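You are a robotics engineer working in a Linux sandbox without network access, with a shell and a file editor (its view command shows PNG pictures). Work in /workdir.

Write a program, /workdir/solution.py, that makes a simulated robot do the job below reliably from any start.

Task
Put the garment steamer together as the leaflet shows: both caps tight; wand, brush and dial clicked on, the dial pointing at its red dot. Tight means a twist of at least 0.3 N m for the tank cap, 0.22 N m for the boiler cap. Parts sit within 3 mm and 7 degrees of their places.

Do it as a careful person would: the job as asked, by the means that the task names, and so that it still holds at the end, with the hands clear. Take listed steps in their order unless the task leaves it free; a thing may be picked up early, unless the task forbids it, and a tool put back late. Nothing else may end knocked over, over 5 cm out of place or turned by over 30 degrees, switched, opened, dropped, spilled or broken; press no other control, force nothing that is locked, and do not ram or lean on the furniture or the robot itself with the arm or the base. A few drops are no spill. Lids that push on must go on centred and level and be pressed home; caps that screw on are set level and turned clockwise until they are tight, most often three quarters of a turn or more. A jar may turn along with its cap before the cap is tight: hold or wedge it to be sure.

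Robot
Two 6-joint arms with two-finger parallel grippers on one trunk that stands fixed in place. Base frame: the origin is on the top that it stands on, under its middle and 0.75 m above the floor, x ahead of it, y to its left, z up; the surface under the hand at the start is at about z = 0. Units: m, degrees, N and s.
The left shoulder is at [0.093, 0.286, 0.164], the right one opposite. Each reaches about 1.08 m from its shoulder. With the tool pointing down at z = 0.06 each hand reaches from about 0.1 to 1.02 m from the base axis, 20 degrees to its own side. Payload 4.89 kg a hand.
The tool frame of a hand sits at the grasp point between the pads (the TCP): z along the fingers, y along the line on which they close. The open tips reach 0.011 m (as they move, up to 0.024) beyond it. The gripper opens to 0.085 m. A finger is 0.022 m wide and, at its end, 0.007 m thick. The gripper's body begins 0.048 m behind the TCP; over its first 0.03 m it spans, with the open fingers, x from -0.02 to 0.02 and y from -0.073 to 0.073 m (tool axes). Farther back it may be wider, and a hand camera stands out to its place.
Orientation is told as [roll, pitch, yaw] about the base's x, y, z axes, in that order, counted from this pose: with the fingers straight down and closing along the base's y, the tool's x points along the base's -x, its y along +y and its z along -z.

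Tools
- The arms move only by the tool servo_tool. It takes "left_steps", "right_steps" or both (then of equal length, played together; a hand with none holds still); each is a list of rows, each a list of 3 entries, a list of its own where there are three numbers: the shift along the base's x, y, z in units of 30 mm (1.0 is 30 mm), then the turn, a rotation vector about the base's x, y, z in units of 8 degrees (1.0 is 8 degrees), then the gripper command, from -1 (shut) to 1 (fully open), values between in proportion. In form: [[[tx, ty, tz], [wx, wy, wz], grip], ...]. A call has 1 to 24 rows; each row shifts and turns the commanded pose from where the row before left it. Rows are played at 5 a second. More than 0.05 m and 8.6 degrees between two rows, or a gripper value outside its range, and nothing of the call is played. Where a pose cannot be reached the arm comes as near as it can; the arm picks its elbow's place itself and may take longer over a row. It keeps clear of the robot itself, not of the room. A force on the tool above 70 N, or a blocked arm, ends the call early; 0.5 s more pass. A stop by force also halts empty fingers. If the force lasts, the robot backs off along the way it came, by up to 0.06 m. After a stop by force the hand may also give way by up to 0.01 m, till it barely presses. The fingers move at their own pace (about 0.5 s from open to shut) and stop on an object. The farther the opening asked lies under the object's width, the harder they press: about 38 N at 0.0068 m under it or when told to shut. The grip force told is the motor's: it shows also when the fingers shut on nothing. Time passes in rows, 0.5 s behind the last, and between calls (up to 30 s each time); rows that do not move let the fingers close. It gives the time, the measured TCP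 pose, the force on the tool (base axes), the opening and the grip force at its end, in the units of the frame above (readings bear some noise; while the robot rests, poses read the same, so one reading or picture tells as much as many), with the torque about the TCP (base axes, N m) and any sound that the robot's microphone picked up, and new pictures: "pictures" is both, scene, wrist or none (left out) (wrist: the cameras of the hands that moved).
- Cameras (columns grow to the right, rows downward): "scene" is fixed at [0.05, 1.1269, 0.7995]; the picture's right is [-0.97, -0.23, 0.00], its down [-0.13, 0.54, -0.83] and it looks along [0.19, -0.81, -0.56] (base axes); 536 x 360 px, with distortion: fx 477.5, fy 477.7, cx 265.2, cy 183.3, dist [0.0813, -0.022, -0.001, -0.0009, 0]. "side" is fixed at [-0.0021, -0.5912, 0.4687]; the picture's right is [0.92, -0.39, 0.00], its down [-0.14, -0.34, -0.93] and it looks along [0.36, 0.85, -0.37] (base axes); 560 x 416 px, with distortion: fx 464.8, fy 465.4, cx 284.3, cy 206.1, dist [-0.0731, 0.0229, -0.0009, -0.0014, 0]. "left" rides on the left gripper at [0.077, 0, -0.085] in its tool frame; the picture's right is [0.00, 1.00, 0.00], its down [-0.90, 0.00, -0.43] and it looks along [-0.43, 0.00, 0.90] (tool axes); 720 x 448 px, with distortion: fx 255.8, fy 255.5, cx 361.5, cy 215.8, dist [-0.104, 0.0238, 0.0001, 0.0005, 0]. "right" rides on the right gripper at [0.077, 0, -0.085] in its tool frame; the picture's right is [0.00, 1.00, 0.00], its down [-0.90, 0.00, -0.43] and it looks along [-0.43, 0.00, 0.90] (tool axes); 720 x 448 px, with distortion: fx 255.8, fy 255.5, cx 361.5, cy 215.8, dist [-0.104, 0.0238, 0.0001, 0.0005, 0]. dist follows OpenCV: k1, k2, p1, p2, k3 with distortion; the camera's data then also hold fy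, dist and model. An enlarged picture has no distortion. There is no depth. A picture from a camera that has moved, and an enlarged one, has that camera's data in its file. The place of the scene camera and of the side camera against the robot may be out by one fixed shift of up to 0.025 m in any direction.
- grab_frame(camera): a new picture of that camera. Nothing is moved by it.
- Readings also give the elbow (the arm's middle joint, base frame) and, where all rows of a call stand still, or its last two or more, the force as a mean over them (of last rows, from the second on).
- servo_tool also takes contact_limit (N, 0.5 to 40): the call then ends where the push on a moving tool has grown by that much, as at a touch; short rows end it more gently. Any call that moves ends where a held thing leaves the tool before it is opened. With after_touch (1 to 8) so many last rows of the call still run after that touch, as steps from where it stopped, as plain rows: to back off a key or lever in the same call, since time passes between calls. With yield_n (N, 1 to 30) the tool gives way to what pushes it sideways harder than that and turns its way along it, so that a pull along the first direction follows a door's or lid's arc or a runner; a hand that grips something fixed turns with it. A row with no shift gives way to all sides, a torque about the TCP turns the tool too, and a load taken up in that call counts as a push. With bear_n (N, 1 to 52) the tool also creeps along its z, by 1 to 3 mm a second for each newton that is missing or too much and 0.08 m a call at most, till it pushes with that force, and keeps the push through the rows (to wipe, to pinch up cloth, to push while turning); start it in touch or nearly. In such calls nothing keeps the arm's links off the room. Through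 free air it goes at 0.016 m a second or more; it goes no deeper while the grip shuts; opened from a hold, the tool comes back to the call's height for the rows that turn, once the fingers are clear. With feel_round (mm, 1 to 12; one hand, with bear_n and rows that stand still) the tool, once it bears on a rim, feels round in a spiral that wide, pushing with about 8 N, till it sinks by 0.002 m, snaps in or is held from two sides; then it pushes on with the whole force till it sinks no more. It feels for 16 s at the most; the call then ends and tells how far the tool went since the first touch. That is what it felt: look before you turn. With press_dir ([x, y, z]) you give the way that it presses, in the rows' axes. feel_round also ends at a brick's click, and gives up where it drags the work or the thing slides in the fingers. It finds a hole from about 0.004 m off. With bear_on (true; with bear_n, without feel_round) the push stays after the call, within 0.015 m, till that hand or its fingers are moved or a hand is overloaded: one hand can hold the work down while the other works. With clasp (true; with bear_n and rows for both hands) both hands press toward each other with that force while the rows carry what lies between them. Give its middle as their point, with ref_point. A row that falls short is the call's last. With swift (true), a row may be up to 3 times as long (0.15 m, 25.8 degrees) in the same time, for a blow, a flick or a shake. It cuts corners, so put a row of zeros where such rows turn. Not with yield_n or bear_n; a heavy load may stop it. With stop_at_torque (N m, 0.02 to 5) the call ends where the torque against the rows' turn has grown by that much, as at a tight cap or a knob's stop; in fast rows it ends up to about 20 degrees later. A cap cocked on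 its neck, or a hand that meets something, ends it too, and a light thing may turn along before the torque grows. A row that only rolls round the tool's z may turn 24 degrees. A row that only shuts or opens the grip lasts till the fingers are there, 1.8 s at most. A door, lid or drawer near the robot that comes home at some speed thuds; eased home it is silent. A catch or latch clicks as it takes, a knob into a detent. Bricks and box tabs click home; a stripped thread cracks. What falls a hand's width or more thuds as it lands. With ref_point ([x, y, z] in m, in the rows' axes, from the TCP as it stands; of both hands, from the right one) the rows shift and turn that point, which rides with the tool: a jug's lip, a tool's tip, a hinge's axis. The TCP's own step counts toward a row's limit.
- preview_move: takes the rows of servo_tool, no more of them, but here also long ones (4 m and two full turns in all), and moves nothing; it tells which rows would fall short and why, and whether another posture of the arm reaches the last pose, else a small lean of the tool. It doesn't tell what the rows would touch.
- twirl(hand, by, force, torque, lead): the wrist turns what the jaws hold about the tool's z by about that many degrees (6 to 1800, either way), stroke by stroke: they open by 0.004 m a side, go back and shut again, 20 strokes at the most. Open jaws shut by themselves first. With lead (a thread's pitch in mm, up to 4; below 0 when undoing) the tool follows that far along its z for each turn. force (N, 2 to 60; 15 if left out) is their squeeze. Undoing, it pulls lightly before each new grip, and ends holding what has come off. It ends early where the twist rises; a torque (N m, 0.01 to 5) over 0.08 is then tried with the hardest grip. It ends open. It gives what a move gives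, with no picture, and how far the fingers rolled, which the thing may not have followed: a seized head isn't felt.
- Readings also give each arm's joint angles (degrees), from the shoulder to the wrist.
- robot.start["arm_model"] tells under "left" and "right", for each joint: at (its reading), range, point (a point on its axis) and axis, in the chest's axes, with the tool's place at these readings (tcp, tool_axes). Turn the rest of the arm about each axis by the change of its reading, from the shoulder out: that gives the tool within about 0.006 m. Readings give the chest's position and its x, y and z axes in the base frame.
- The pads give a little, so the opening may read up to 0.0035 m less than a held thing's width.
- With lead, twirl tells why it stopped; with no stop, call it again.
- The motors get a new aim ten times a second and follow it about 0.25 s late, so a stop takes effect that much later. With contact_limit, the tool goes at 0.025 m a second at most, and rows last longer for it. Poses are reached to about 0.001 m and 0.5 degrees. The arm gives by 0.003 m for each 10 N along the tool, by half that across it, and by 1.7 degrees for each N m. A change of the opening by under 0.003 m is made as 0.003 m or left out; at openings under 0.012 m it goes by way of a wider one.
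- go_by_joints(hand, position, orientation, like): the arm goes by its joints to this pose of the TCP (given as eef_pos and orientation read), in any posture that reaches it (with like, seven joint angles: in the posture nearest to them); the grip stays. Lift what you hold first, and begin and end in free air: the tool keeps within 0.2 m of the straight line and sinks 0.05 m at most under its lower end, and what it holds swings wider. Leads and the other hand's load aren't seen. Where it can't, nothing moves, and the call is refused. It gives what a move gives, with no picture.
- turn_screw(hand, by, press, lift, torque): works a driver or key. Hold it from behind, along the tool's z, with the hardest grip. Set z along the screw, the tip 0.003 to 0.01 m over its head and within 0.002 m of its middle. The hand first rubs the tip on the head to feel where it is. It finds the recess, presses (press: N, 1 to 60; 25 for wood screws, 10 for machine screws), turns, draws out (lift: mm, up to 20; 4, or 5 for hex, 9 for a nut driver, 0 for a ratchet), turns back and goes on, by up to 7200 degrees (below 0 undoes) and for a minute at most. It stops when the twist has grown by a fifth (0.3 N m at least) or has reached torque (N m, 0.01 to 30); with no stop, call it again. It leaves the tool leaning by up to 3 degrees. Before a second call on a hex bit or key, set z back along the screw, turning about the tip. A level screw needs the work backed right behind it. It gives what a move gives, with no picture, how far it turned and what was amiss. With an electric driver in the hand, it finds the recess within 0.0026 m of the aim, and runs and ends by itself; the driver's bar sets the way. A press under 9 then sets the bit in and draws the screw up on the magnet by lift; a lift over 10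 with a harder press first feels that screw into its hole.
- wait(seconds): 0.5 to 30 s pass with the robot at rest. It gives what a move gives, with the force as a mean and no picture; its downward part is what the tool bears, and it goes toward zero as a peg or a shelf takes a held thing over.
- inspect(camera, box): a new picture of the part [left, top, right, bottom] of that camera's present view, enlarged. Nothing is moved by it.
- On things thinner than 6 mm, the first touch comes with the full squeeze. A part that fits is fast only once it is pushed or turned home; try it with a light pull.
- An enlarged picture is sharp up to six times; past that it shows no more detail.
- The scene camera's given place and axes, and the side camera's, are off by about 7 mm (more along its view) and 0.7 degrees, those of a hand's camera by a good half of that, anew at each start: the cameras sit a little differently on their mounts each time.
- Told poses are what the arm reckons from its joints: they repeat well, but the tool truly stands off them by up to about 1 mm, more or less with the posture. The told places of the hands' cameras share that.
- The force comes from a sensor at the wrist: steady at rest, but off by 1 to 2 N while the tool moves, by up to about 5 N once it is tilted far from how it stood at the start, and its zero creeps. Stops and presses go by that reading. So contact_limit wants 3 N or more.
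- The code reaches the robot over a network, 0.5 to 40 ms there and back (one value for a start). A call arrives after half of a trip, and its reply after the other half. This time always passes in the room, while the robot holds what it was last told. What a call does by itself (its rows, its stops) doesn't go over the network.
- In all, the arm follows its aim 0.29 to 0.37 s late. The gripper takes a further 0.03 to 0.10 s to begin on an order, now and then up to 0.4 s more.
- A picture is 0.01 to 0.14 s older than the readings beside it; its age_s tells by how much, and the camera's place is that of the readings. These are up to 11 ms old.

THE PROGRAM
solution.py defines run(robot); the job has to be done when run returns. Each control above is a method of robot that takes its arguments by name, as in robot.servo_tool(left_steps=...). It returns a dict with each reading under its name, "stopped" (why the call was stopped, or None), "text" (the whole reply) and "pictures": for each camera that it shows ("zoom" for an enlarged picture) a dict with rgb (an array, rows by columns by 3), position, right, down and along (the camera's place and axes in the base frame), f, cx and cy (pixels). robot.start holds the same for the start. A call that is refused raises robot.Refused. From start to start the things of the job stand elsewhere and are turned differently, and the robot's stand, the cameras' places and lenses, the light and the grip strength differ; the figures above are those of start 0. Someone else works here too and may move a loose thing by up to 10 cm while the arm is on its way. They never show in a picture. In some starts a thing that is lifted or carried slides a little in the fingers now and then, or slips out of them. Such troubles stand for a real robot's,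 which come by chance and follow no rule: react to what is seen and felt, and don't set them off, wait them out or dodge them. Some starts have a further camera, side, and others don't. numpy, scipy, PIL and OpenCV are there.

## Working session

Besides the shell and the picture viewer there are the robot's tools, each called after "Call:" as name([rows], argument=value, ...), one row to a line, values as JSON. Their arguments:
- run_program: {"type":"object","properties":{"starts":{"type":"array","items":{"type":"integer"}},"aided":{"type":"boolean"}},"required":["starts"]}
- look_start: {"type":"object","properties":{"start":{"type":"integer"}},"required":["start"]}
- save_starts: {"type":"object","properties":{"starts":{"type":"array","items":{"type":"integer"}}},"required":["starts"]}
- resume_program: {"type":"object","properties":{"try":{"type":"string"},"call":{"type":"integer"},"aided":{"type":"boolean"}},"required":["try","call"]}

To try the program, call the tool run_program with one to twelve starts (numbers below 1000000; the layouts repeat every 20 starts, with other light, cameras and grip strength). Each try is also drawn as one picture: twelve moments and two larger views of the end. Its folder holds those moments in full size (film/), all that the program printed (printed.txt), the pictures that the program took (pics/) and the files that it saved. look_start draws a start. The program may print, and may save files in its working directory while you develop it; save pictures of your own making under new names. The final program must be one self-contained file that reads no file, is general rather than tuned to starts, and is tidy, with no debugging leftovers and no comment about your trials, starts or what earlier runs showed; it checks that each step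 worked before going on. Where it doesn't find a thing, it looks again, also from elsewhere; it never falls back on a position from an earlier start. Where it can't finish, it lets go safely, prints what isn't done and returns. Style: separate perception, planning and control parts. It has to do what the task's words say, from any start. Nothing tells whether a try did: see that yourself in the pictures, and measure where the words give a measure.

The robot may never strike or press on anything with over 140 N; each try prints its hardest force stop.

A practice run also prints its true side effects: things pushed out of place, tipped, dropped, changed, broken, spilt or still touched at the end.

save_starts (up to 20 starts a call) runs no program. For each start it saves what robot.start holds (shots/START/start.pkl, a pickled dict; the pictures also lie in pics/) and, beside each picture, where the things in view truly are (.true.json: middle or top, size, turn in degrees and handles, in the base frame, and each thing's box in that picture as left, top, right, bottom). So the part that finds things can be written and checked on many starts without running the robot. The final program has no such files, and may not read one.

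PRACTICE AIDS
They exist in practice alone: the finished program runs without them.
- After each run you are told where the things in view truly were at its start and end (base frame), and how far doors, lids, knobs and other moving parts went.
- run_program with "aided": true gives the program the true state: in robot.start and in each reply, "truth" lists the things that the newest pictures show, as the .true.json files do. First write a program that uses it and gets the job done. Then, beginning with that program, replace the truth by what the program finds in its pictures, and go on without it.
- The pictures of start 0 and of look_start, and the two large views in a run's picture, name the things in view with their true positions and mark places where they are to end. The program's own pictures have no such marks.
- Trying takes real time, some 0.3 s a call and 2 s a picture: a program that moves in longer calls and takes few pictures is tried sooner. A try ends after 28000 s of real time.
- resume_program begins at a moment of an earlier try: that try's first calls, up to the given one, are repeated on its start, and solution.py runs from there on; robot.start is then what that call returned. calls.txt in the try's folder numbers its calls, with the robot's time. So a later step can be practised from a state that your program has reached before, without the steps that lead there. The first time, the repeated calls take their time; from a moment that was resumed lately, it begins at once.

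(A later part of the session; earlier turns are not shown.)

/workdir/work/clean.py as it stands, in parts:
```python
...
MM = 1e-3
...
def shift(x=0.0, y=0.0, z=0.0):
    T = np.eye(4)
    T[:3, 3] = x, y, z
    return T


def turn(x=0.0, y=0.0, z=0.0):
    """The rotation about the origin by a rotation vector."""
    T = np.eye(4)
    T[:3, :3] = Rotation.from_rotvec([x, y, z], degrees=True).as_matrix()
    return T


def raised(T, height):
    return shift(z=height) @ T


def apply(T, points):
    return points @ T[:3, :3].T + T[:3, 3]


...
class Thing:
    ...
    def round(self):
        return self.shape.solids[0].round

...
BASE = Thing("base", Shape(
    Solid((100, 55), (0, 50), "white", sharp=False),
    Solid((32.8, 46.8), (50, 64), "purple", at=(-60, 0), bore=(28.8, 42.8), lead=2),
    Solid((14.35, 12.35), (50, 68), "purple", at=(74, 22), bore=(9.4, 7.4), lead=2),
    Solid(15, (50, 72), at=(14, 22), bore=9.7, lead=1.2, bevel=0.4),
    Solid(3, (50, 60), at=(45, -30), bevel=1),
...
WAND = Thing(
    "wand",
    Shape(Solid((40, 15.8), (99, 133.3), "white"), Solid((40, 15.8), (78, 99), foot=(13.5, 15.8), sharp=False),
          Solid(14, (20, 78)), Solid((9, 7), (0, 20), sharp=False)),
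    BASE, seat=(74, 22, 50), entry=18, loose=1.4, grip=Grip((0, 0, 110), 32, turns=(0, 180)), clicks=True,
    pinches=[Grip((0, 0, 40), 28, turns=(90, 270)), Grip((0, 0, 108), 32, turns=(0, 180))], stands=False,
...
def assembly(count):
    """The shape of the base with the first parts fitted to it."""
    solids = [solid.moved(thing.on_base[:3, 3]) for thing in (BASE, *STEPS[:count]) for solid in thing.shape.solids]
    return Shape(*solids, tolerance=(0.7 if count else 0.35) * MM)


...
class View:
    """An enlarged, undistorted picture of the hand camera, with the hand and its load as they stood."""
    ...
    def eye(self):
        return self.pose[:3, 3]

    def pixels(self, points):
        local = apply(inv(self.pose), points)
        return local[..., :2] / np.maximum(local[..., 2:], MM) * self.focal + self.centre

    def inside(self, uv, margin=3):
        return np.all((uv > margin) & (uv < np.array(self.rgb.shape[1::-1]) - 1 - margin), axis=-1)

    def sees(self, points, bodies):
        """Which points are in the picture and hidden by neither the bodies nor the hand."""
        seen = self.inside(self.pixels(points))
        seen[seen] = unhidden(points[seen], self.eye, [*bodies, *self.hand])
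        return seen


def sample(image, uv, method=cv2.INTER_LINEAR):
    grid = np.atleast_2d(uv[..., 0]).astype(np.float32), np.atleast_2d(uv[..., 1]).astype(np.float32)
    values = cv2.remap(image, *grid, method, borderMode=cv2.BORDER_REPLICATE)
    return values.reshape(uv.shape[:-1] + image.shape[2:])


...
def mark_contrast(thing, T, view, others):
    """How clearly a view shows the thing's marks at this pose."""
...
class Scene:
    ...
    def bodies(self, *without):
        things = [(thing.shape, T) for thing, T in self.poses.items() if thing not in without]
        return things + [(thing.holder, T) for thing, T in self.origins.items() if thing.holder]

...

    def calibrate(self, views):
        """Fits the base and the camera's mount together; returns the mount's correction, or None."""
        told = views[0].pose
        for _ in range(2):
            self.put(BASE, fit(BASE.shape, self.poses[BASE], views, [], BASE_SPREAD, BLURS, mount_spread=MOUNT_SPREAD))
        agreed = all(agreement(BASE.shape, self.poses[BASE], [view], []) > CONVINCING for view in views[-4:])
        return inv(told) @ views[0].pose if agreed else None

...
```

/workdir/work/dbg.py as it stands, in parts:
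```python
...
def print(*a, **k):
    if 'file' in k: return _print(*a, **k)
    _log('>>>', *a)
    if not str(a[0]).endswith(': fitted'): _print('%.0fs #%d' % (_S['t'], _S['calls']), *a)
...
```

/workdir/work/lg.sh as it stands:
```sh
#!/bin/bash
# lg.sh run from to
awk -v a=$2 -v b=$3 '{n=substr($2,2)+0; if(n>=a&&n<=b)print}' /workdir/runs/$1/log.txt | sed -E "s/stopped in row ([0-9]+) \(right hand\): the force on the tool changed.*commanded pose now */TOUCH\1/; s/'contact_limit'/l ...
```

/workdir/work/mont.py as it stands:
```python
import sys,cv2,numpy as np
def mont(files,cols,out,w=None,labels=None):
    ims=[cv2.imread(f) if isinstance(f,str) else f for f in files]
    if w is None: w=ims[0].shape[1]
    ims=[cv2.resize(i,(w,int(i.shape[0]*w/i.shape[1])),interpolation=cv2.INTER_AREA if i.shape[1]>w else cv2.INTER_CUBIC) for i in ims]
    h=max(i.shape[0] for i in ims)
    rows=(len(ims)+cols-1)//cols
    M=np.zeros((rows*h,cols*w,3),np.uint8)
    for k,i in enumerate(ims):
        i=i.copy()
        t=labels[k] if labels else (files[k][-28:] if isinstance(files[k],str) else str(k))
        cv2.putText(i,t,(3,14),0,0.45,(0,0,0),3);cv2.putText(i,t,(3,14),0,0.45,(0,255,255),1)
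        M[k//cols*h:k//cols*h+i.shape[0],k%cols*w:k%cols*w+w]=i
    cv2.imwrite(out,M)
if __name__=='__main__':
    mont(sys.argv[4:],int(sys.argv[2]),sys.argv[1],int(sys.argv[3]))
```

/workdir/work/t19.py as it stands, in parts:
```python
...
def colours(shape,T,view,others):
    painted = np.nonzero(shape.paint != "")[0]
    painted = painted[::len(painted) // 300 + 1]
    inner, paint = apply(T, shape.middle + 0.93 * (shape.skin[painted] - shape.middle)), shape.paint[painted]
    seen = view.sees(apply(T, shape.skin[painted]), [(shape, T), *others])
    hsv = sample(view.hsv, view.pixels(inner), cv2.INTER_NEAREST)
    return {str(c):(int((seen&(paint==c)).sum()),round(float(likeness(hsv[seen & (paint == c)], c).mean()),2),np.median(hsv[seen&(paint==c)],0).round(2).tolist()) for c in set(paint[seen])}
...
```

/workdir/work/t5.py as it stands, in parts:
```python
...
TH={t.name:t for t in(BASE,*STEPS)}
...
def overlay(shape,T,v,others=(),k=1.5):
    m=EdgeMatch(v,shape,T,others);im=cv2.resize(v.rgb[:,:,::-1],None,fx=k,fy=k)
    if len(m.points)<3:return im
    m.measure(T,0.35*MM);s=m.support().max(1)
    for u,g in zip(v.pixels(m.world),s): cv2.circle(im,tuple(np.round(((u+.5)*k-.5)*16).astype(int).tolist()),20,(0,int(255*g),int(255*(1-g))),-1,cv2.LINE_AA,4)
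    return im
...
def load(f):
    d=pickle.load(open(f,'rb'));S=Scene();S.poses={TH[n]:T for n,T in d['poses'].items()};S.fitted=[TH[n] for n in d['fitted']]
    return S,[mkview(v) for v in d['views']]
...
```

```bash
cd /workdir; work/lg.sh 038_start119 137 151 200 | grep -v servo; ls runs/038_start119 | grep -i dial; python3 work/mont.py /tmp/m.png 3 520 $(ls runs/038_start119/o0{28,29,30,31,33,36,38}_*dial*.jpg 2>/dev/null)
```

```text
 297.1 #137 host base True (314.1 105.9 0.2 yaw 152.0 tilt 0.0) [0.77] o27 
 297.1 #137 confirm boiler cap True (291.5 93.2 58.0 yaw 152.0 tilt 0.0) [0.71] o28 [0.1,-0.2,0.0,0.0]
 297.1 #137 >>> boiler cap: fitted
 301.7 #140 confirm dial True (209.3 282.3 2.4 yaw 0.0 tilt 0.0) [0.77] o29 
 301.7 #140 face dial True (209.3 282.3 2.4 yaw -140.0 tilt 0.0) 0.41
 306.4 #144 confirm dial True (209.3 282.3 3.3 yaw -140.0 tilt 0.0) [0.84,0.31] o30 
 315.6 #151 load dial 0.05 moved [0.0,0.0,0.0] rot [0.0,0.0,0.0] depth 10.2 (328.8 87.4 115.8 yaw 152.0 tilt 0.2) o31 
 315.6 #151 host base True (314.5 105.8 -0.4 yaw 152.0 tilt 0.0) [0.83] o32 
o029_dial.jpg
o030_dial.jpg
o031_held_dial.jpg
o033_held_dial.jpg
o036_dial.jpg
o038_dial.jpg
o040_dial.jpg
```

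View /tmp/m.png

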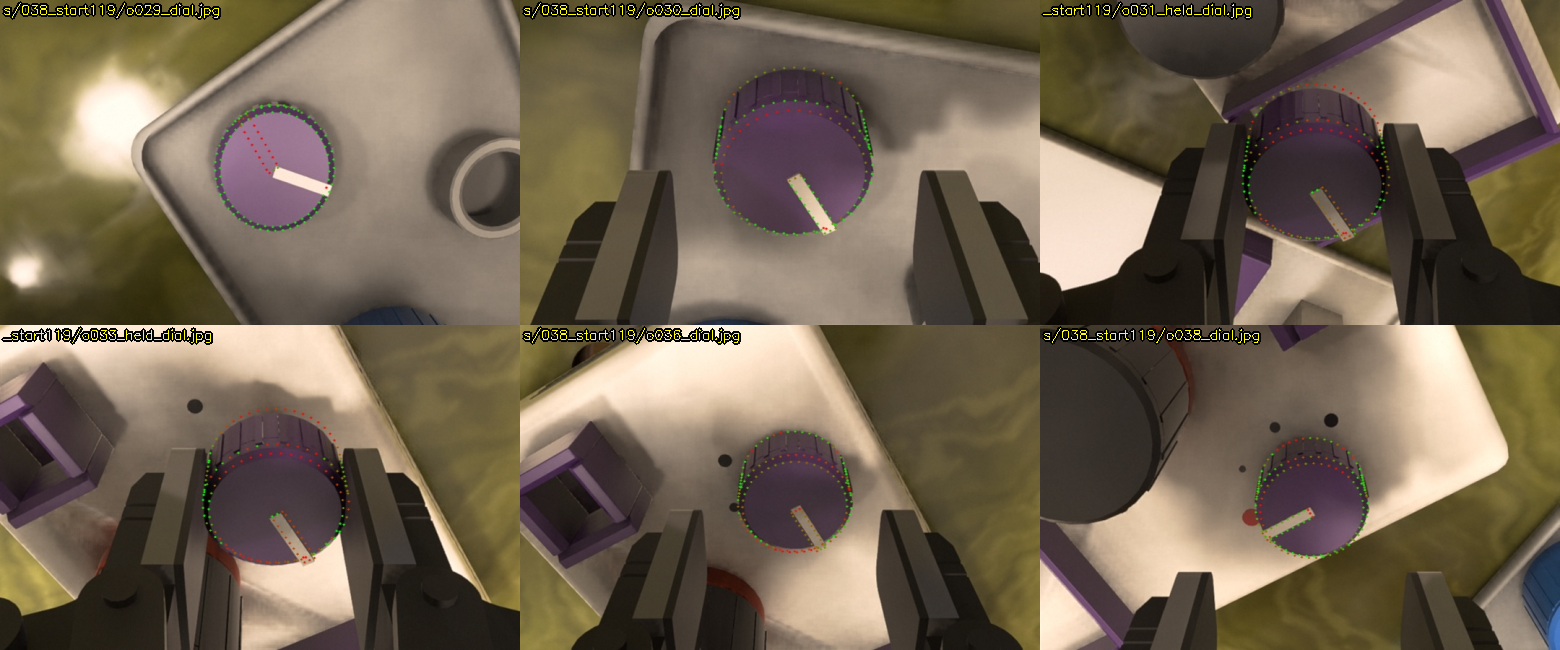

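```bash
cd /workdir/work; cat t5.py | head -60; cat t19.py; cat t20.py
```

```text
import pickle,sys,time
exec(open('/workdir/work/clean.py').read())
sys.path.insert(0,'/workdir/work');import mont
TH={t.name:t for t in(BASE,*STEPS)}
def desc(T): return '(%.1f %.1f %.1f yaw %.1f tilt %.1f)'%(*(T[:3,3]*1e3),heading(T[:,0]),angle_between(T[:3,2],UP))
def overlay(shape,T,v,others=(),k=1.5):
    m=EdgeMatch(v,shape,T,others);im=cv2.resize(v.rgb[:,:,::-1],None,fx=k,fy=k)
    if len(m.points)<3:return im
    m.measure(T,0.35*MM);s=m.support().max(1)
    for u,g in zip(v.pixels(m.world),s): cv2.circle(im,tuple(np.round(((u+.5)*k-.5)*16).astype(int).tolist()),20,(0,int(255*g),int(255*(1-g))),-1,cv2.LINE_AA,4)
    return im
def mkview(v):
    P=v['pose'];return View(dict(rgb=cv2.imdecode(v['png'],1),f=v['focal'][0],fy=v['focal'][1],cx=v['centre'][0],cy=v['centre'][1],position=P[:3,3],right=P[:3,0],down=P[:3,1],along=P[:3,2]),np.eye(4),[(gripper(v['gap']),v['tool'])]+[(TH[n].shape,T) for n,T in v.get('held',[])])
def load(f):
    d=pickle.load(open(f,'rb'));S=Scene();S.poses={TH[n]:T for n,T in d['poses'].items()};S.fitted=[TH[n] for n in d['fitted']]
    return S,[mkview(v) for v in d['views']]
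if __name__=='__main__':
    S,V=load(sys.argv[1]);part=TH[sys.argv[2]];t=time.time()
    P=Planes(V,1.5)
    for c in P.candidates(part,shift(z=3*MM),4):
        sc,T=measure(part.shape,c,V,S.bodies(part),(3,3,3,1,1,3),3);print(desc(c),desc(T),np.round(sc,2),round(time.time()-t,1))
from t5 import *
import glob
def colours(shape,T,view,others):
    painted = np.nonzero(shape.paint != "")[0]
    painted = painted[::len(painted) // 300 + 1]
    inner, paint = apply(T, shape.middle + 0.93 * (shape.skin[painted] - shape.middle)), shape.paint[painted]
    seen = view.sees(apply(T, shape.skin[painted]), [(shape, T), *others])
    hsv = sample(view.hsv, view.pixels(inner), cv2.INTER_NEAREST)
    return {str(c):(int((seen&(paint==c)).sum()),round(float(likeness(hsv[seen & (paint == c)], c).mean()),2),np.median(hsv[seen&(paint==c)],0).round(2).tolist()) for c in set(paint[seen])}
for f in sys.argv[1:]:
    S,V=load(f);W=assembly(len(S.fitted))
    for v in V: print(f[-22:],colours(W,S.poses[BASE],v,S.bodies(BASE,*S.fitted)))
from t5 import *
import glob,re
def old(shape,T,view,others):
    painted = np.nonzero(shape.paint != "")[0]
    painted = painted[::len(painted) // 300 + 1]
    inner, paint = apply(T, shape.middle + 0.93 * (shape.skin[painted] - shape.middle)), shape.paint[painted]
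    seen = view.sees(apply(T, shape.skin[painted]), [(shape, T), *others])
    hsv = sample(view.hsv, view.pixels(inner), cv2.INTER_NEAREST)
    c=[likeness(hsv[seen & (paint == c)], c).mean() for c in set(paint[seen])]
    return np.mean(c) if c else 1
R=collections.defaultdict(list)
for d in sorted(glob.glob(sys.argv[1])):
    for l in open(d+'/log.txt'):
        m=re.search(r'#\d+ (host|confirm) (.*?) (True|False) \(([-\d.]+) ([-\d.]+) ([-\d.]+) yaw ([-\d.]+) tilt ([-\d.]+)\).*? o(\d+)',l)
        if not m: continue
        S,V=load(d+'/c%03d.pkl'%int(m[9]));v=V[-1]
        if m[1]=='host':
            sh,T,o=assembly(len(S.fitted)),S.poses[BASE],S.bodies(BASE,*S.fitted);key='host%d'%len(S.fitted)
        else:
            if m[3]=='False' or float(m[8])>1: continue
            p=TH[m[2]];sh,o=p.shape,S.bodies(p);T=shift(*[float(m[i])*MM for i in(4,5,6)])@turn(z=float(m[7]));key=m[2]
        R[key].append((old(sh,T,v,o),colour_match(sh,T,v,o),d[-3:]+':'+m[9]))
for k,r in R.items():
    a=np.array([x[:2] for x in r]);print('%-15s n%3d old min %.2f p10 %.2f med %.2f | new min %.2f p10 %.2f med %.2f'%(k,len(a),*np.percentile(a[:,0],[0,10,50]),*np.percentile(a[:,1],[0,10,50])),r[a[:,1].argmin()][2])
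```

```bash
cd /workdir/work; cat > t22.py <<'EOF'
from t5 import *
import glob,re
rows=[]
for d in sorted(sum([glob.glob(a) for a in sys.argv[1:]],[])):
    R=collections.defaultdict(list)
    for l in open(d+'/log.txt'):
        m=re.search(r'#\d+ (host|confirm) (.*?) (True|False) \(([-\d.]+) ([-\d.]+) ([-\d.]+) yaw ([-\d.]+) tilt ([-\d.]+)\).*? o(\d+)',l)
        if not m: continue
        S,V=load(d+'/c%03d.pkl'%int(m[9]));v=V[-1]
        if m[1]=='host':
            if m[3]=='False' or len(S.fitted)>1: continue
            sh,T,o=assembly(len(S.fitted)),S.poses[BASE],S.bodies(BASE,*S.fitted)
        else:
            if (m[3]=='False' and '119' not in d) or float(m[8])>1: continue
            p=TH[m[2]];sh,o=p.shape,S.bodies(p);T=shift(*[float(m[i])*MM for i in(4,5,6)])@turn(z=float(m[7]))
        skin=apply(T,sh.skin);shown=np.nonzero((sh.paint!='')&v.inside(v.pixels(skin)))[0];shown=shown[::len(shown)//300+1];shown=shown[v.sees(skin[shown],[(sh,T),*o])]
        uv=v.pixels(apply(T,sh.under_skin[shown]));rgb=sample(v.rgb.astype(np.float32),uv)
        for c in set(sh.paint[shown]):
            k=sh.paint[shown]==c
            if k.sum()>25 and (m[1]!='host' or c=='white'): R[(m[2] if m[1]!='host' else 'base',str(c))].append(np.median(rgb[k],0))
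    rows.append((d,dict(R)))
pickle.dump(rows,open('/tmp/colours.pkl','wb'))
EOF
time python3 t22.py '../runs/038_*' '../runs/034_*' '../runs/033_*' '../runs/032_*' 2>&1 | tail -3
cat > t23.py <<'EOF'
import pickle,numpy as np,colorsys
rows=pickle.load(open('/tmp/colours.pkl','rb'))
def hsv(c):
    h,s,v=colorsys.rgb_to_hsv(*c);return h*360,s
for d,R in rows:
    if ('base','white') not in R: continue
    w=np.median(R['base','white'],0);g=w/w.mean()
    out='%s w %s'%(d[-12:],np.round(g,2))
    for k in [('dial','purple'),('water tank','sky'),('tank cap','blue'),('seal ring','red'),('filter','green')]:
        if k in R:
            a=np.array([hsv(c) for c in R[k]]);b=np.array([hsv(c/g) for c in R[k]])
            out+=' |%s %d-%d s%.2f > %d-%d s%.2f'%(k[1][:3],a[:,0].min(),a[:,0].max(),a[:,1].min(),b[:,0].min(),b[:,0].max(),b[:,1].min())
    print(out[:200])
EOF
python3 t23.py
```

```text
034_start107 w [1.04 1.02 0.94] |pur 271-277 s0.19 > 261-265 s0.26 |sky 199-204 s0.37 > 206-209 s0.43 |blu 213-219 s0.52 > 216-221 s0.57 |red 11-12 s0.70 > 9-10 s0.67 |gre 126-129 s0.41 > 133-136 s0.4
034_start108 w [1.07 1.02 0.91] |pur 278-301 s0.19 > 258-267 s0.27 |sky 197-199 s0.33 > 205-207 s0.43 |blu 214-217 s0.51 > 217-220 s0.58 |red 11-13 s0.71 > 9-11 s0.66 |gre 125-126 s0.42 > 133-138 s0.4
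034_start109 w [1.02 1.02 0.96] |pur 266-270 s0.31 > 261-266 s0.34 |sky 199-205 s0.41 > 204-209 s0.45 |blu 213-218 s0.51 > 215-220 s0.54 |red 11-12 s0.73 > 10-11 s0.72 |gre 131-132 s0.43 > 134-136 s0.
034_start110 w [1.06 1.04 0.89] |pur 273-282 s0.25 > 258-262 s0.35 |sky 195-197 s0.36 > 207-209 s0.46 |blu 213-217 s0.51 > 219-222 s0.59 |red 12-13 s0.71 > 9-11 s0.66 |gre 123-126 s0.48 > 134-139 s0.4
034_start111 w [1.04 1.02 0.94] |pur 272-278 s0.18 > 261-262 s0.24 |sky 202-204 s0.37 > 207-209 s0.43 |blu 214-217 s0.49 > 217-219 s0.54 |red 11-13 s0.67 > 9-11 s0.63 |gre 127-129 s0.47 > 134-135 s0.4
034_start112 w [1.05 1.   0.95] |pur 273-281 s0.22 > 259-263 s0.25 |sky 203-208 s0.28 > 205-209 s0.35 |blu 216-221 s0.46 > 216-220 s0.51 |red 9-12 s0.70 > 9-12 s0.67 |gre 122-127 s0.37 > 130-136 s0.41
034_start113 w [1.04 1.   0.97] |pur 273-278 s0.32 > 267-270 s0.34 |sky 203-207 s0.35 > 205-208 s0.40 |blu 216-219 s0.54 > 217-219 s0.57 |red 10-11 s0.69 > 10-11 s0.67 |gre 126-128 s0.42 > 131-132 s0.
034_start114 w [1.08 1.   0.92] |pur 281-296 s0.26 > 264-269 s0.32 |sky 193-202 s0.32 > 201-207 s0.42 |blu 214-219 s0.51 > 216-220 s0.58 |red 10-13 s0.69 > 9-13 s0.64 |gre 121-124 s0.41 > 132-135 s0.4
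034_start115 w [1.07 0.98 0.95] |pur 279-288 s0.30 > 265-270 s0.33 |sky 205-210 s0.33 > 204-209 s0.41 |blu 216-221 s0.48 > 215-219 s0.54 |red 10-10 s0.73 > 11-11 s0.69 |gre 122-126 s0.36 > 132-134 s0.
034_start116 w [1.06 1.04 0.9 ] |pur 268-271 s0.30 > 258-259 s0.40 |sky 197-200 s0.37 > 207-211 s0.47 |blu 213-216 s0.56 > 218-221 s0.63 |red 12-13 s0.70 > 8-11 s0.64 |gre 127-130 s0.54 > 136-140 s0.5
034_start117 w [1.04 1.02 0.93] |pur 271-280 s0.16 > 261-265 s0.23 |sky 199-201 s0.41 > 206-208 s0.47 |blu 213-217 s0.52 > 216-219 s0.57 |red 11-13 s0.71 > 9-12 s0.68 |gre 127-129 s0.46 > 135-137 s0.4
034_start118 w [1.   1.   0.99] |red 9-12 s0.67 > 9-12 s0.67
038_start119 w [1.13 1.   0.86] |pur 301-321 s0.26 > 262-269 s0.30 |red 10-11 s0.76 > 10-11 s0.68
038_start120 w [1.02 1.02 0.96] |pur 267-277 s0.30 > 263-270 s0.34 |sky 197-205 s0.40 > 202-208 s0.43 |blu 213-219 s0.52 > 215-221 s0.55 |red 10-12 s0.71 > 9-11 s0.69 |gre 130-130 s0.52 > 133-134 s0.5
038_start121 w [1.03 1.01 0.97] |pur 269-285 s0.22 > 265-275 s0.25 |sky 203-205 s0.35 > 206-207 s0.39 |blu 214-219 s0.48 > 215-220 s0.51 |red 10-13 s0.66 > 9-12 s0.64 |gre 129-131 s0.46 > 131-133 s0.4
038_start122 w [1.05 1.02 0.93] |pur 272-282 s0.22 > 262-265 s0.29 |sky 193-205 s0.29 > 202-210 s0.37 |blu 210-216 s0.43 > 213-219 s0.49 |red 10-14 s0.68 > 9-13 s0.64 |gre 124-126 s0.40 > 134-137 s0.4
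038_start123 w [1.03 1.02 0.96] |pur 267-276 s0.24 > 262-270 s0.29 |sky 201-206 s0.37 > 206-209 s0.41 |blu 213-220 s0.47 > 215-222 s0.51 |red 10-12 s0.68 > 9-12 s0.66 |gre 128-133 s0.36 > 132-141 s0.3
038_start124 w [1.13 1.02 0.84] |pur 295-311 s0.26 > 261-264 s0.37 |sky 186-197 s0.27 > 206-209 s0.46 |blu 208-217 s0.44 > 215-221 s0.58 |red 11-14 s0.76 > 9-12 s0.68 |gre 117-121 s0.51 > 131-136 s0.5
038_start125 w [1.05 1.01 0.94] |pur 269-279 s0.19 > 259-262 s0.24 |sky 203-207 s0.37 > 207-210 s0.44 |blu 214-219 s0.50 > 215-220 s0.55 |red 9-11 s0.71 > 9-11 s0.68 |gre 129-130 s0.46 > 136-137 s0.48
038_start126 w [0.98 1.01 1.02] |pur 259-263 s0.31 > 265-267 s0.30 |sky 204-208 s0.41 > 204-208 s0.39 |blu 214-221 s0.56 > 215-221 s0.54 |red 9-12 s0.66 > 9-12 s0.68 |gre 135-138 s0.46 > 133-135 s0.44
038_start127 w [1.05 1.   0.95] |pur 273-282 s0.18 > 261-266 s0.22 |sky 200-206 s0.41 > 203-208 s0.46 |blu 215-217 s0.52 > 216-218 s0.56 |red 10-12 s0.66 > 9-12 s0.63 |gre 127-128 s0.44 > 133-135 s0.4
038_start128 w [1.08 1.03 0.88] |pur 278-298 s0.18 > 258-261 s0.30 |sky 190-193 s0.28 > 205-208 s0.42 |blu 212-216 s0.51 > 217-221 s0.60 |red 12-13 s0.71 > 10-11 s0.64 |gre 122-125 s0.44 > 133-138 s0.
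038_start129 w [1.06 1.02 0.92] |pur 275-282 s0.23 > 262-268 s0.30 |sky 195-202 s0.27 > 204-207 s0.37 |blu 213-218 s0.45 > 216-220 s0.52 |red 11-12 s0.68 > 9-10 s0.64 |gre 124-127 s0.36 > 131-139 s0.3
038_start130 w [1.11 1.02 0.87] |pur 281-289 s0.23 > 257-261 s0.35 |sky 197-199 s0.33 > 209-209 s0.48 |blu 214-220 s0.49 > 219-223 s0.60 |red 11-13 s0.73 > 8-12 s0.65 |gre 119-125 s0.47 > 133-141 s0.5
real	0m16.892s
user	0m16.207s
sys	0m1.349s
```

```bash
cd /workdir; grep -n "tank cap: fitted\|wand" runs/038_start121/log.txt | cut -c1-200; n=$(grep "tank cap: fitted" runs/038_start121/log.txt | sed 's/.*#\([0-9]*\).*/\1/'); work/lg.sh 038_start121 $n $((n+32)) 170 | grep servo
```

```text
24:  35.8 #27   found wand (430.1 -91.4 3.9 yaw -90.7 tilt 0.0) 0.42
221: 400.7 #205 >>> tank cap: fitted
224: 406.5 #208 confirm wand True (429.1 -90.8 2.3 yaw -91.7 tilt 0.0) [0.86] o59  
225: 406.5 #208 face wand False (429.1 -90.8 2.3 yaw -91.7 tilt 0.0) 0.22
228: 410.5 #211 face wand True (429.1 -90.8 2.3 yaw 88.3 tilt 0.0) 0.22
232: 415.6 #215 confirm wand True (429.3 -91.1 3.9 yaw 88.4 tilt 0.0) [0.72, 0.72] o60  
239: 426.6 #223 load wand 0.62 moved [0.0, 0.1, 0.0] rot [0.0, 0.0, 0.8] depth 22.7 (300.2 106.4 108.7 yaw 71.2 tilt 0.2) o61 
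243: 429.6 #226 load wand 0.57 moved [0.2, -0.1, -0.0] rot [0.0, -0.0, -0.1] depth 22.7 (324.4 179.3 78.3 yaw 71.8 tilt 0.1) o63 
255: 446.4 #237 confirm wand True (323.4 179.6 50.3 yaw 72.4 tilt 0.0) [0.73] o66  [1.3, -0.2, 0.0, 0.8]
256: 446.4 #237 >>> wand: fitted
273: 471.6 #253 host wand True (324.0 179.4 50.5 yaw 72.2 tilt 0.0) [0.75] o70 
277: 474.7 #257 host wand True (324.0 179.4 50.4 yaw 72.2 tilt 0.0) [0.74, 0.67] o72 
283: 487.1 #263 host wand True (324.3 179.1 50.0 yaw 71.8 tilt 0.0) [0.73] o73 
 402.6 #206 . servo 1 [303.4,45.8,191.9] [-0.1,0.3,28.9] F [-0.2,-0.3,-0.3] Tz -0.02 gap 68.0 0.0 
 406.5 #207 . servo 16 [429.8,-148.7,191.8] [-0.1,0.1,-90.6] F [-0.2,-0.2,0.6] Tz -0.02 gap 68.0 0.1 
 409.7 #209 . servo 12 [380.1,-89.1,191.8] [-0.1,0.0,-1.7] F [0.4,-0.4,-0.2] Tz 0.0 gap 68.0 0.1 
 410.5 #210 . servo 1 [379.9,-89.3,155.3] [-0.1,0.1,-1.8] F [-0.3,0.0,0.6] Tz -0.01 gap 68.0 0.0 
 411.6 #212 . servo 1 [379.9,-89.4,155.2] [-0.1,0.1,-1.8] F [-0.3,-0.4,0.8] Tz -0.01 gap 43.2 0.1 
 412.5 #213 . servo 1 [379.5,-89.1,171.5] [0.0,0.0,-1.8] F [-0.3,-0.5,-0.8] Tz -0.02 gap 43.2 0.1 
 415.6 #214 . servo 12 [428.9,-90.2,171.2] [-0.2,0.0,-91.6] F [-0.7,-0.6,0.7] Tz -0.01 gap 43.2 0.1 
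 417.9 #216 . servo 7 {lim: 6} [429.2,-91.2,138.1] [0.2,0.1,-91.5] F [0.0,-0.3,0.6] Tz 0.01 gap 43.2 0.0 
 419.0 #217 . servo 1 [429.2,-91.3,138.0] [0.2,0.1,-91.5] F [-0.3,0.0,0.8] Tz 0.0 gap 32.1 37.6 
 420.8 #218 . servo 6 {lim: 10} [429.0,-91.5,163.4] [0.2,0.1,-91.5] F [-0.1,0.1,-1.5] Tz -0.01 gap 32.1 37.6 
 423.1 #219 . servo 6 [429.1,-91.4,302.8] [0.2,0.0,-91.5] F [0.3,-0.5,-1.8] Tz -0.01 gap 32.1 37.5 
 425.5 #220 . servo 9 [300.7,105.9,302.3] [0.3,0.2,-107.5] F [0.4,-0.2,-1.2] Tz -0.04 gap 32.1 38.1 
 426.6 #221 . servo 2 [300.6,106.3,242.8] [-0.2,0.0,-108.0] F [0.2,-0.2,-0.6] Tz 0.02 gap 32.1 37.5 
 428.8 #224 . servo 4 [324.3,179.0,242.4] [-0.1,0.0,-107.5] F [0.1,-0.2,-0.7] Tz 0.0 gap 32.1 38.3 
 429.6 #225 . servo 1 [324.6,179.0,212.4] [-0.1,0.0,-107.5] F [0.1,-0.4,-0.8] Tz 0.01 gap 32.1 37.8 
 431.9 #228 . servo 3 {lim: 10} [324.7,179.2,205.8] [-0.1,0.0,-107.5] F [-0.1,0.2,-0.9] Tz -0.01 gap 32.1 38.2 
 435.0 #229 . servo 9 {lim: 10} [324.7,179.4,185.5] [0.0,0.0,-107.5] F [0.1,0.1,1.5] Tz 0.0 gap 32.1 37.7 TOUCH9l
 436.9 #230 . servo 8 {lim: 17} [324.8,179.6,185.5] [-0.1,0.0,-107.5] F [-0.6,0.0,2.0] Tz 0.01 gap 32.1 37.8 TOUCH7l
 437.9 #231 . servo 1 [324.6,178.5,184.8] [-0.1,0.0,-107.5] F [0.2,-0.4,0.4] Tz 0.0 gap 43.2 0.0 
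 439.4 #232 . servo 4 [324.7,178.6,221.3] [-0.1,0.0,-107.5] F [0.3,-0.2,0.0] Tz -0.01 gap 43.2 0.0 
 440.4 #233 . servo 1 [324.7,178.6,221.2] [-0.1,0.0,-107.5] F [0.4,-0.1,-0.3] Tz -0.01 gap 0.0 28.2 
 443.7 #234 . servo 13 {lim: 30} [324.7,178.9,208.6] [0.0,-0.1,-107.6] F [-2.7,-4.7,26.0] Tz -0.04 gap 0.0 27.9 heard: snap
 445.1 #235 . servo 4 [324.7,178.8,221.8] [-0.1,0.0,-107.5] F [-0.1,-0.5,-0.4] Tz -0.02 gap 0.0 28.7 
 446.4 #236 . servo 1 [324.6,178.8,221.8] [-0.1,0.0,-107.5] F [0.1,-0.6,-0.4] Tz -0.01 gap 42.9 0.0 
```

```bash
cd /workdir; ls runs/038_start121/pics | head -5; ls runs/038_start121/pics | wc -l; ls runs/038_start121/pics | grep -E "2(08|11|12|15)"; grep -h "face " runs/03[2-8]_*/log.txt | grep -v False | awk '{print $4,$5, $NF}' | sed 's/True//' | sort | awk '{k=$1; a[k]=a[k]" "$NF} END{for(k in a) print k":"a[k]}' | cut -c1-420
```

```text
000_left.json
000_left.png
000_right.json
000_right.png
000_scene.json
158
water: 0.68 0.72 0.8 0.83 0.83 0.83 0.85 0.86 0.86 0.86 0.87 0.88 0.88 0.88 0.88 0.88 0.89 0.89 0.9 0.9 0.91 0.91 0.92 0.93 0.93 0.94 0.95 0.95
dial: 0.1 0.34 0.41 0.44 0.44 0.47 0.5 0.53 0.54 0.58 0.61 0.61 0.62 0.62 0.62 0.63 0.65 0.66 0.66 0.69 0.69 0.7 0.7 0.7 0.72 0.72 0.72 0.72 0.73 0.73 0.73 0.75 0.75 0.76 0.76 0.77 0.77 0.78 0.79 0.79 0.8 0.8 0.82 0.82 0.82 0.83 0.83 0.83 0.83 0.84 0.85 0.86 0.86 0.89 0.91 0.92 0.92 0.92 0.93 0.93 0.93 0.94 0.94 0.99
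wand: 0.22 0.22 0.22 0.22 0.7 0.71 0.71 0.71 0.71 0.71 0.71 0.71 0.71 0.71 0.71 0.71 0.72 0.72 0.72 0.72 0.72 0.73 0.73 0.73 0.73 0.74 0.74 0.74 0.75
brush: 0.69 0.71 0.71 0.71 0.72 0.72 0.72 0.73 0.73 0.74 0.74 0.74 0.74 0.74 0.75 0.75 0.76 0.76 0.76 0.76 0.76 0.77 0.77 0.78 0.81
```

```bash
cd /workdir; ls runs/038_start121/pics | grep png | tail -22 | tr '\n' ' '; grep "face wand True.* 0.22" runs/03[2-8]_*/log.txt | cut -c1-120; sed -n '206,216p' runs/038_start121/calls.txt | cut -c1-150
```

```text
209_zoom.png 213_zoom.png 219_zoom.png 220_zoom.png 225_zoom.png 226_zoom.png 234_zoom.png 237_zoom.png 240_zoom.png 244_zoom.png 252_zoom.png 253_zoom.png 256_zoom.png 257_zoom.png 268_zoom.png 272_zoom.png 276_zoom.png 284_zoom.png 285_zoom.png 288_zoom.png 289_zoom.png 295_zoom.png runs/038_start121/log.txt: 410.5 #211 face wand True (429.1 -90.8 2.3 yaw 88.3 tilt 0.0) 0.22
runs/038_start125/log.txt: 679.0 #290 face wand True (403.5 -112.4 44.6 yaw -85.3 tilt 101.1) 0.22
runs/038_start125/log.txt: 688.0 #293 face wand True (403.6 -112.5 44.7 yaw -85.3 tilt 101.1) 0.22
runs/038_start125/log.txt: 696.1 #296 face wand True (403.6 -112.4 44.8 yaw -85.2 tilt 101.1) 0.22
206 402.6 s servo_tool
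207 406.5 s servo_tool
208 406.5 s inspect
209 409.7 s servo_tool
210 410.5 s servo_tool
211 410.6 s inspect
212 411.6 s servo_tool
213 412.5 s servo_tool
214 415.6 s servo_tool
215 415.6 s inspect
216 417.9 s servo_tool
```

```bash
cd /workdir; cat runs/038_start121/pics/234_zoom.json | head -c 600; echo; python3 work/mont.py /tmp/m.png 2 720 runs/038_start121/pics/{234,237}_zoom.png runs/038_start121/o059* runs/038_start121/o060*
```

```text
{"position": [0.2368, 0.0089, 0.2745], "right": [-0.4831, 0.8755, -0.0029], "down": [0.7912, 0.438, 0.4268], "along": [0.3749, 0.2039, -0.9044], "f": 570.5, "cx": 366.7, "cy": 206.4, "age_s": 0.136}
```

View /tmp/m.png

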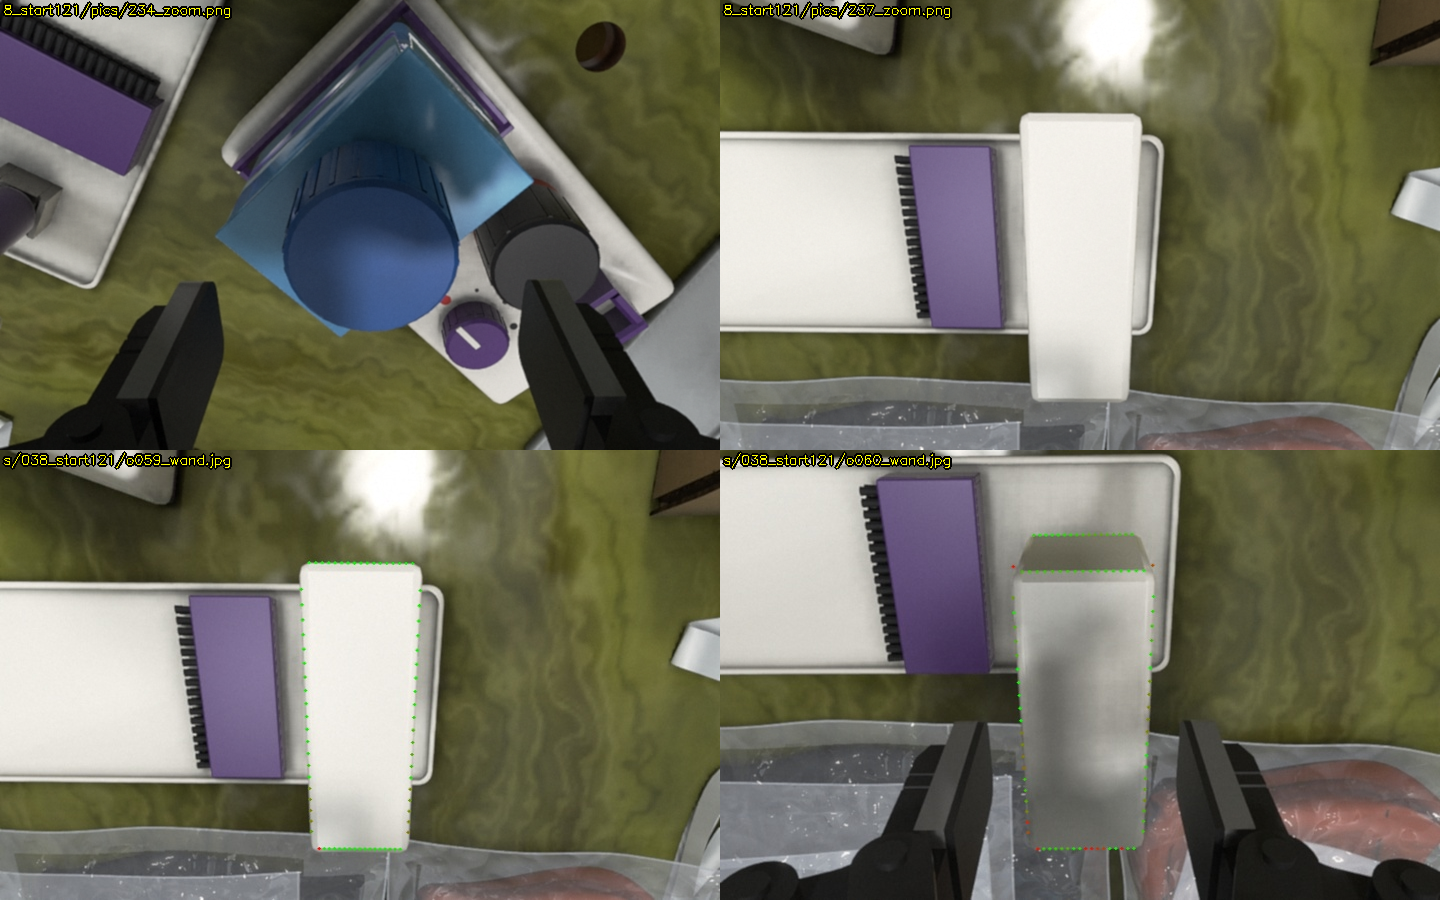

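```bash
cd /workdir/work; cat > t24.py <<'EOF'
from t5 import *
import json
from PIL import Image
def pic(f,mount=np.eye(4)):
    j=json.load(open(f+'.json'));j['rgb']=np.array(Image.open(f+'.png').convert('RGB'));return View(j,mount,[])
if __name__=='__main__':
    mount=np.eye(4)
    import re
    l=[l for l in open('../runs/038_start121/log.txt') if 'calibrate' in l][0];print(l)
    a=eval(l[l.index('([') :]);mount=shift(*np.array(a[0])*MM)@turn(*a[1])
    v=pic('../runs/038_start121/pics/240_zoom',mount)
    T=shift(.4291,-.0908,.0023)@turn(z=-91.7)
    im=overlay(WAND.shape,T,v,[],1.5)
    for u in v.pixels(apply(T,np.array(WAND.marks.spots)*MM)): cv2.circle(im,tuple((u*1.5).astype(int).tolist()),2,(255,0,0),-1)
    cv2.imwrite('/tmp/m.png',im)
    for dz in (0,1,1.6,2.5): print(dz,mark_contrast(WAND,raised(T,dz*MM),v,[]))
EOF
python3 t24.py
```

```text
  35.8 #27 calibrate (322.9 102.7 0.0 yaw 71.1 tilt 0.0) ([-0.2, 2.6, -4.7], [0.17, -0.28, 0.55])

0 0.051627755
1 0.6695021
1.6 0.7381604
2.5 0.73923033
```

View /tmp/m.png

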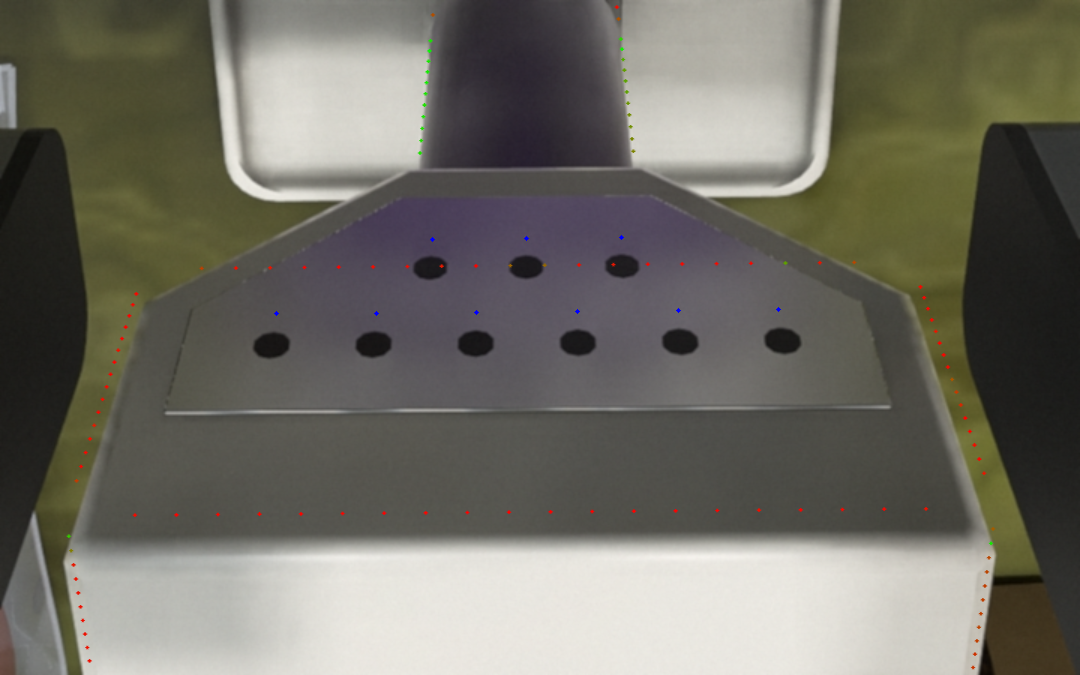

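```bash
cd /workdir; n=$(grep "tank cap: fitted" runs/038_start125/log.txt | sed 's/.*#\([0-9]*\).*/\1/'); work/lg.sh 038_start125 $n 222 200; work/lg.sh 038_start125 223 300 160 | grep -v servo
```

```text
 418.9 #205 host water tank True (301.1 121.5 50.1 yaw 177.7 tilt 0.0) [0.71] o57 
 418.9 #205 confirm tank cap True (301.1 121.6 121.4 yaw 177.7 tilt 0.0) [0.76] o58 [0.1,0.3,0.0,0.0]
 418.9 #205 >>> tank cap: fitted
 420.5 #206 . servo 1 [301.1,123.9,192.1] [-0.8,0.4,90.5] F [-0.3,-0.4,-0.5] Tz 0.02 gap 67.9 0.0 
 422.4 #207 . servo 6 [436.4,-40.5,192.5] [-0.1,0.0,88.5] F [0.0,-0.5,0.0] Tz 0.01 gap 67.9 0.1 
 422.4 #208 confirm wand True (434.6 -97.0 4.3 yaw -92.4 tilt 0.0) [0.79] o59 
 422.4 #208 face wand False (434.6 -97.0 4.3 yaw -92.4 tilt 0.0) 0.22
 425.8 #209 . servo 12 [384.8,-95.2,191.7] [0.0,0.2,-2.5] F [0.2,-0.3,-0.2] Tz -0.01 gap 67.9 0.1 
 426.7 #210 . servo 1 [385.1,-95.2,157.0] [0.0,0.1,-2.4] F [0.0,-0.2,-0.3] Tz 0.0 gap 67.9 0.1 
 426.7 #211 face wand True (434.6 -97.0 4.3 yaw -92.4 tilt 0.0) 0.73
 427.9 #212 . servo 1 [385.1,-95.3,156.6] [0.0,0.1,-2.4] F [0.1,0.1,-0.3] Tz 0.0 gap 43.3 0.1 
 428.9 #213 . servo 1 [385.0,-95.5,173.2] [0.0,0.1,-2.4] F [-0.3,-0.2,-0.4] Tz -0.02 gap 43.3 0.1 
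 432.0 #214 . servo 12 [434.0,-97.9,173.3] [0.0,-0.1,87.4] F [-0.4,-0.4,-0.2] Tz -0.01 gap 43.3 0.0 
 432.0 #215 confirm wand True (434.4 -97.0 4.0 yaw -92.5 tilt 0.0) [0.74,0.82] o60 
 434.6 #216 . servo 8 {lim: 6} [433.9,-97.7,137.1] [0.0,-0.1,87.4] F [-0.3,-0.2,0.0] Tz 0.02 gap 43.3 0.0 
 435.7 #217 . servo 1 [433.9,-97.7,137.2] [0.0,-0.1,87.4] F [-0.3,-0.1,-0.1] Tz 0.02 gap 32.0 38.7 
 437.7 #218 . servo 6 {lim: 10} [434.8,-97.6,162.5] [0.0,-0.1,87.4] F [0.0,-0.1,-1.6] Tz -0.02 gap 32.0 38.9 
 439.6 #219 . servo 5 [434.5,-97.7,265.8] [-0.1,-0.1,87.4] F [-0.3,-0.2,-0.1] Tz -0.01 gap 19.9 0.0 stopped in row 5 (right hand): the held thing left the tool; the commanded pose is now the measured 
 439.6 #219 >>> wand: stopped in row 5 (right hand): the held thing left the tool; the commanded pose is now the measured one
 442.1 #220 . servo 9 {lim: 10} [434.5,-97.9,305.7] [0.0,-0.1,87.4] F [0.0,-0.4,-0.4] Tz -0.02 gap 19.9 0.1 
 445.5 #221 . servo 13 [299.9,259.9,305.1] [0.0,0.1,0.0] F [0.3,-0.5,-0.3] Tz 0.0 gap 19.9 0.0 
 446.5 #222 . servo 1 [300.0,259.8,280.4] [0.1,0.1,0.0] F [-0.1,0.2,-0.2] Tz 0.0 gap 19.9 0.1 
 454.9 #233 survey 61 missing: ['wand']
 505.4 #246 survey 62 missing: ['wand']
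 505.4 #246 >>> wand: the wand is nowhere to be seen
 550.6 #260 survey 63 missing: ['wand']
 601.1 #273 survey 64 missing: ['wand']
 601.1 #273 >>> wand: the wand is nowhere to be seen
 646.2 #287 survey 65 missing: []
 646.2 #287 found wand (401.2 -117.7 35.8 yaw -86.2 tilt 96.0) 0.41
 679.0 #290 confirm wand True (403.5 -112.4 44.6 yaw -85.3 tilt 101.1) [0.52] o66 
 679.0 #290 face wand True (403.5 -112.4 44.6 yaw -85.3 tilt 101.1) 0.22
 679.0 #290 >>> wand: it cannot be reached
 688.0 #293 confirm wand True (403.6 -112.5 44.7 yaw -85.3 tilt 101.1) [0.48] o67 
 688.0 #293 face wand True (403.6 -112.5 44.7 yaw -85.3 tilt 101.1) 0.22
 688.0 #293 >>> wand: it cannot be reached
 696.1 #296 confirm wand True (403.6 -112.4 44.8 yaw -85.2 tilt 101.1) [0.49] o68 
 696.1 #296 face wand True (403.6 -112.4 44.8 yaw -85.2 tilt 101.1) 0.22
 696.1 #296 >>> wand: it cannot be reached
 701.5 #297 >>> Stopped: gave up on the wand
 702.6 #298 >>> Not done: wand,brush
```

```bash
cd /workdir; ls runs/038_start125 | grep -v "^o0\|^c0"; ls runs/038_start125/film; grep -h "left the tool" runs/03[2-8]_*/log.txt | grep servo | sed -E 's/\| .*//' | cut -c1-190
```

```text
calls.txt
film
film.png
log.txt
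pics
printed.txt
solution.py
survey001.pkl
survey061.pkl
survey062.pkl
survey063.pkl
survey064.pkl
survey065.pkl
00_0s.png
01_18s.png
02_58s.png
03_77s.png
04_100s.png
05_120s.png
06_149s.png
07_257s.png
08_319s.png
09_417s.png
10_584s.png
11_703s.png
  69.6 #37     . servo 6 {'contact_limit': 10} [245.4, 327.1, 98.7] [0.1, 0.1, -150.1] F [-0.4, 0.4, 0.1] Tz -0.02 gap 5.7 0.0 stopped in row 6 (right hand): the held thing left the tool; th
  70.3 #37     . servo 6 {'contact_limit': 10} [245.5, 327.8, 93.2] [-0.4, 0.1, -149.9] F [-0.8, -0.2, -0.3] Tz -0.01 gap 5.1 0.2 stopped in row 6 (right hand): the held thing left the tool;
 282.8 #148     . servo 6  [309.1, 153.3, 232.6] [-0.2, 0.0, 137.9] F [-0.3, 0.4, -0.1] Tz 0.0 gap 17.7 0.0 stopped in row 4 (right hand): the held thing left the tool; the commanded pose is
 135.3 #85     . servo 15 {'contact_limit': 5} [289.8, 64.5, 104.6] [-0.5, -0.6, 53.7] F [1.4, -0.4, 2.0] Tz 0.02 gap 24.4 1.2 stopped in row 6 (right hand): the held thing left the tool; th
 101.2 #66     . servo 6 {'contact_limit': 10} [221.4, -84.6, 52.0] [0.0, -0.1, -149.7] F [-0.3, 0.1, 0.0] Tz -0.01 gap 23.9 0.0 stopped in row 6 (right hand): the held thing left the tool; 
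  72.7 #39     . servo 10  [236.0, 72.8, 146.6] [0.1, -0.1, -168.0] F [-0.1, 0.1, 0.2] Tz -0.01 gap 4.8 0.4 stopped in row 10 (right hand): the held thing left the tool; the commanded pose i
 439.6 #219     . servo 5  [434.5, -97.7, 265.8] [-0.1, -0.1, 87.4] F [-0.3, -0.2, -0.1] Tz -0.01 gap 19.9 0.0 stopped in row 5 (right hand): the held thing left the tool; the commanded pose
 272.9 #140     . servo 6 {'contact_limit': 10} [417.1, 299.1, 99.6] [0.3, -0.1, 0.0] F [-0.3, -0.5, -0.5] Tz -0.01 gap 44.0 0.2 stopped in row 6 (right hand): the held thing left the tool; 
```

```bash
cd /workdir; python3 work/mont.py /tmp/m.png 2 720 runs/038_start125/o060* runs/038_start125/o066* runs/038_start125/film/11_703s.png runs/038_start125/o068*; for d in runs/03[48]_*; do n=$(grep -c "left the tool" $d/log.txt); m=$(grep " load " $d/log.txt | awk '{for(i=1;i<=NF;i++) if($i=="rot"){v=$(i-1); gsub(/[\]]/,"",v); if(v>1.5) c++}} END{print c+0}'); echo -n "${d:5} out=$((n/2)) slid=$m; "; done
```

```text
034_start107 out=0 slid=0; 034_start108 out=0 slid=1; 034_start109 out=1 slid=2; 034_start110 out=0 slid=0; 034_start111 out=0 slid=0; 034_start112 out=0 slid=0; 034_start113 out=0 slid=0; 034_start114 out=0 slid=0; 034_start115 out=1 slid=0; 034_start116 out=0 slid=0; 034_start117 out=0 slid=1; 034_start118 out=0 slid=0; 038_start119 out=1 slid=0; 038_start120 out=0 slid=0; 038_start121 out=0 slid=1; 038_start122 out=1 slid=0; 038_start123 out=0 slid=0; 038_start124 out=0 slid=0; 038_start125 out=1 slid=2; 038_start126 out=1 slid=2; 038_start127 out=0 slid=0; 038_start128 out=0 slid=0; 038_start129 out=0 slid=1; 038_start130 out=0 slid=0; 
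```

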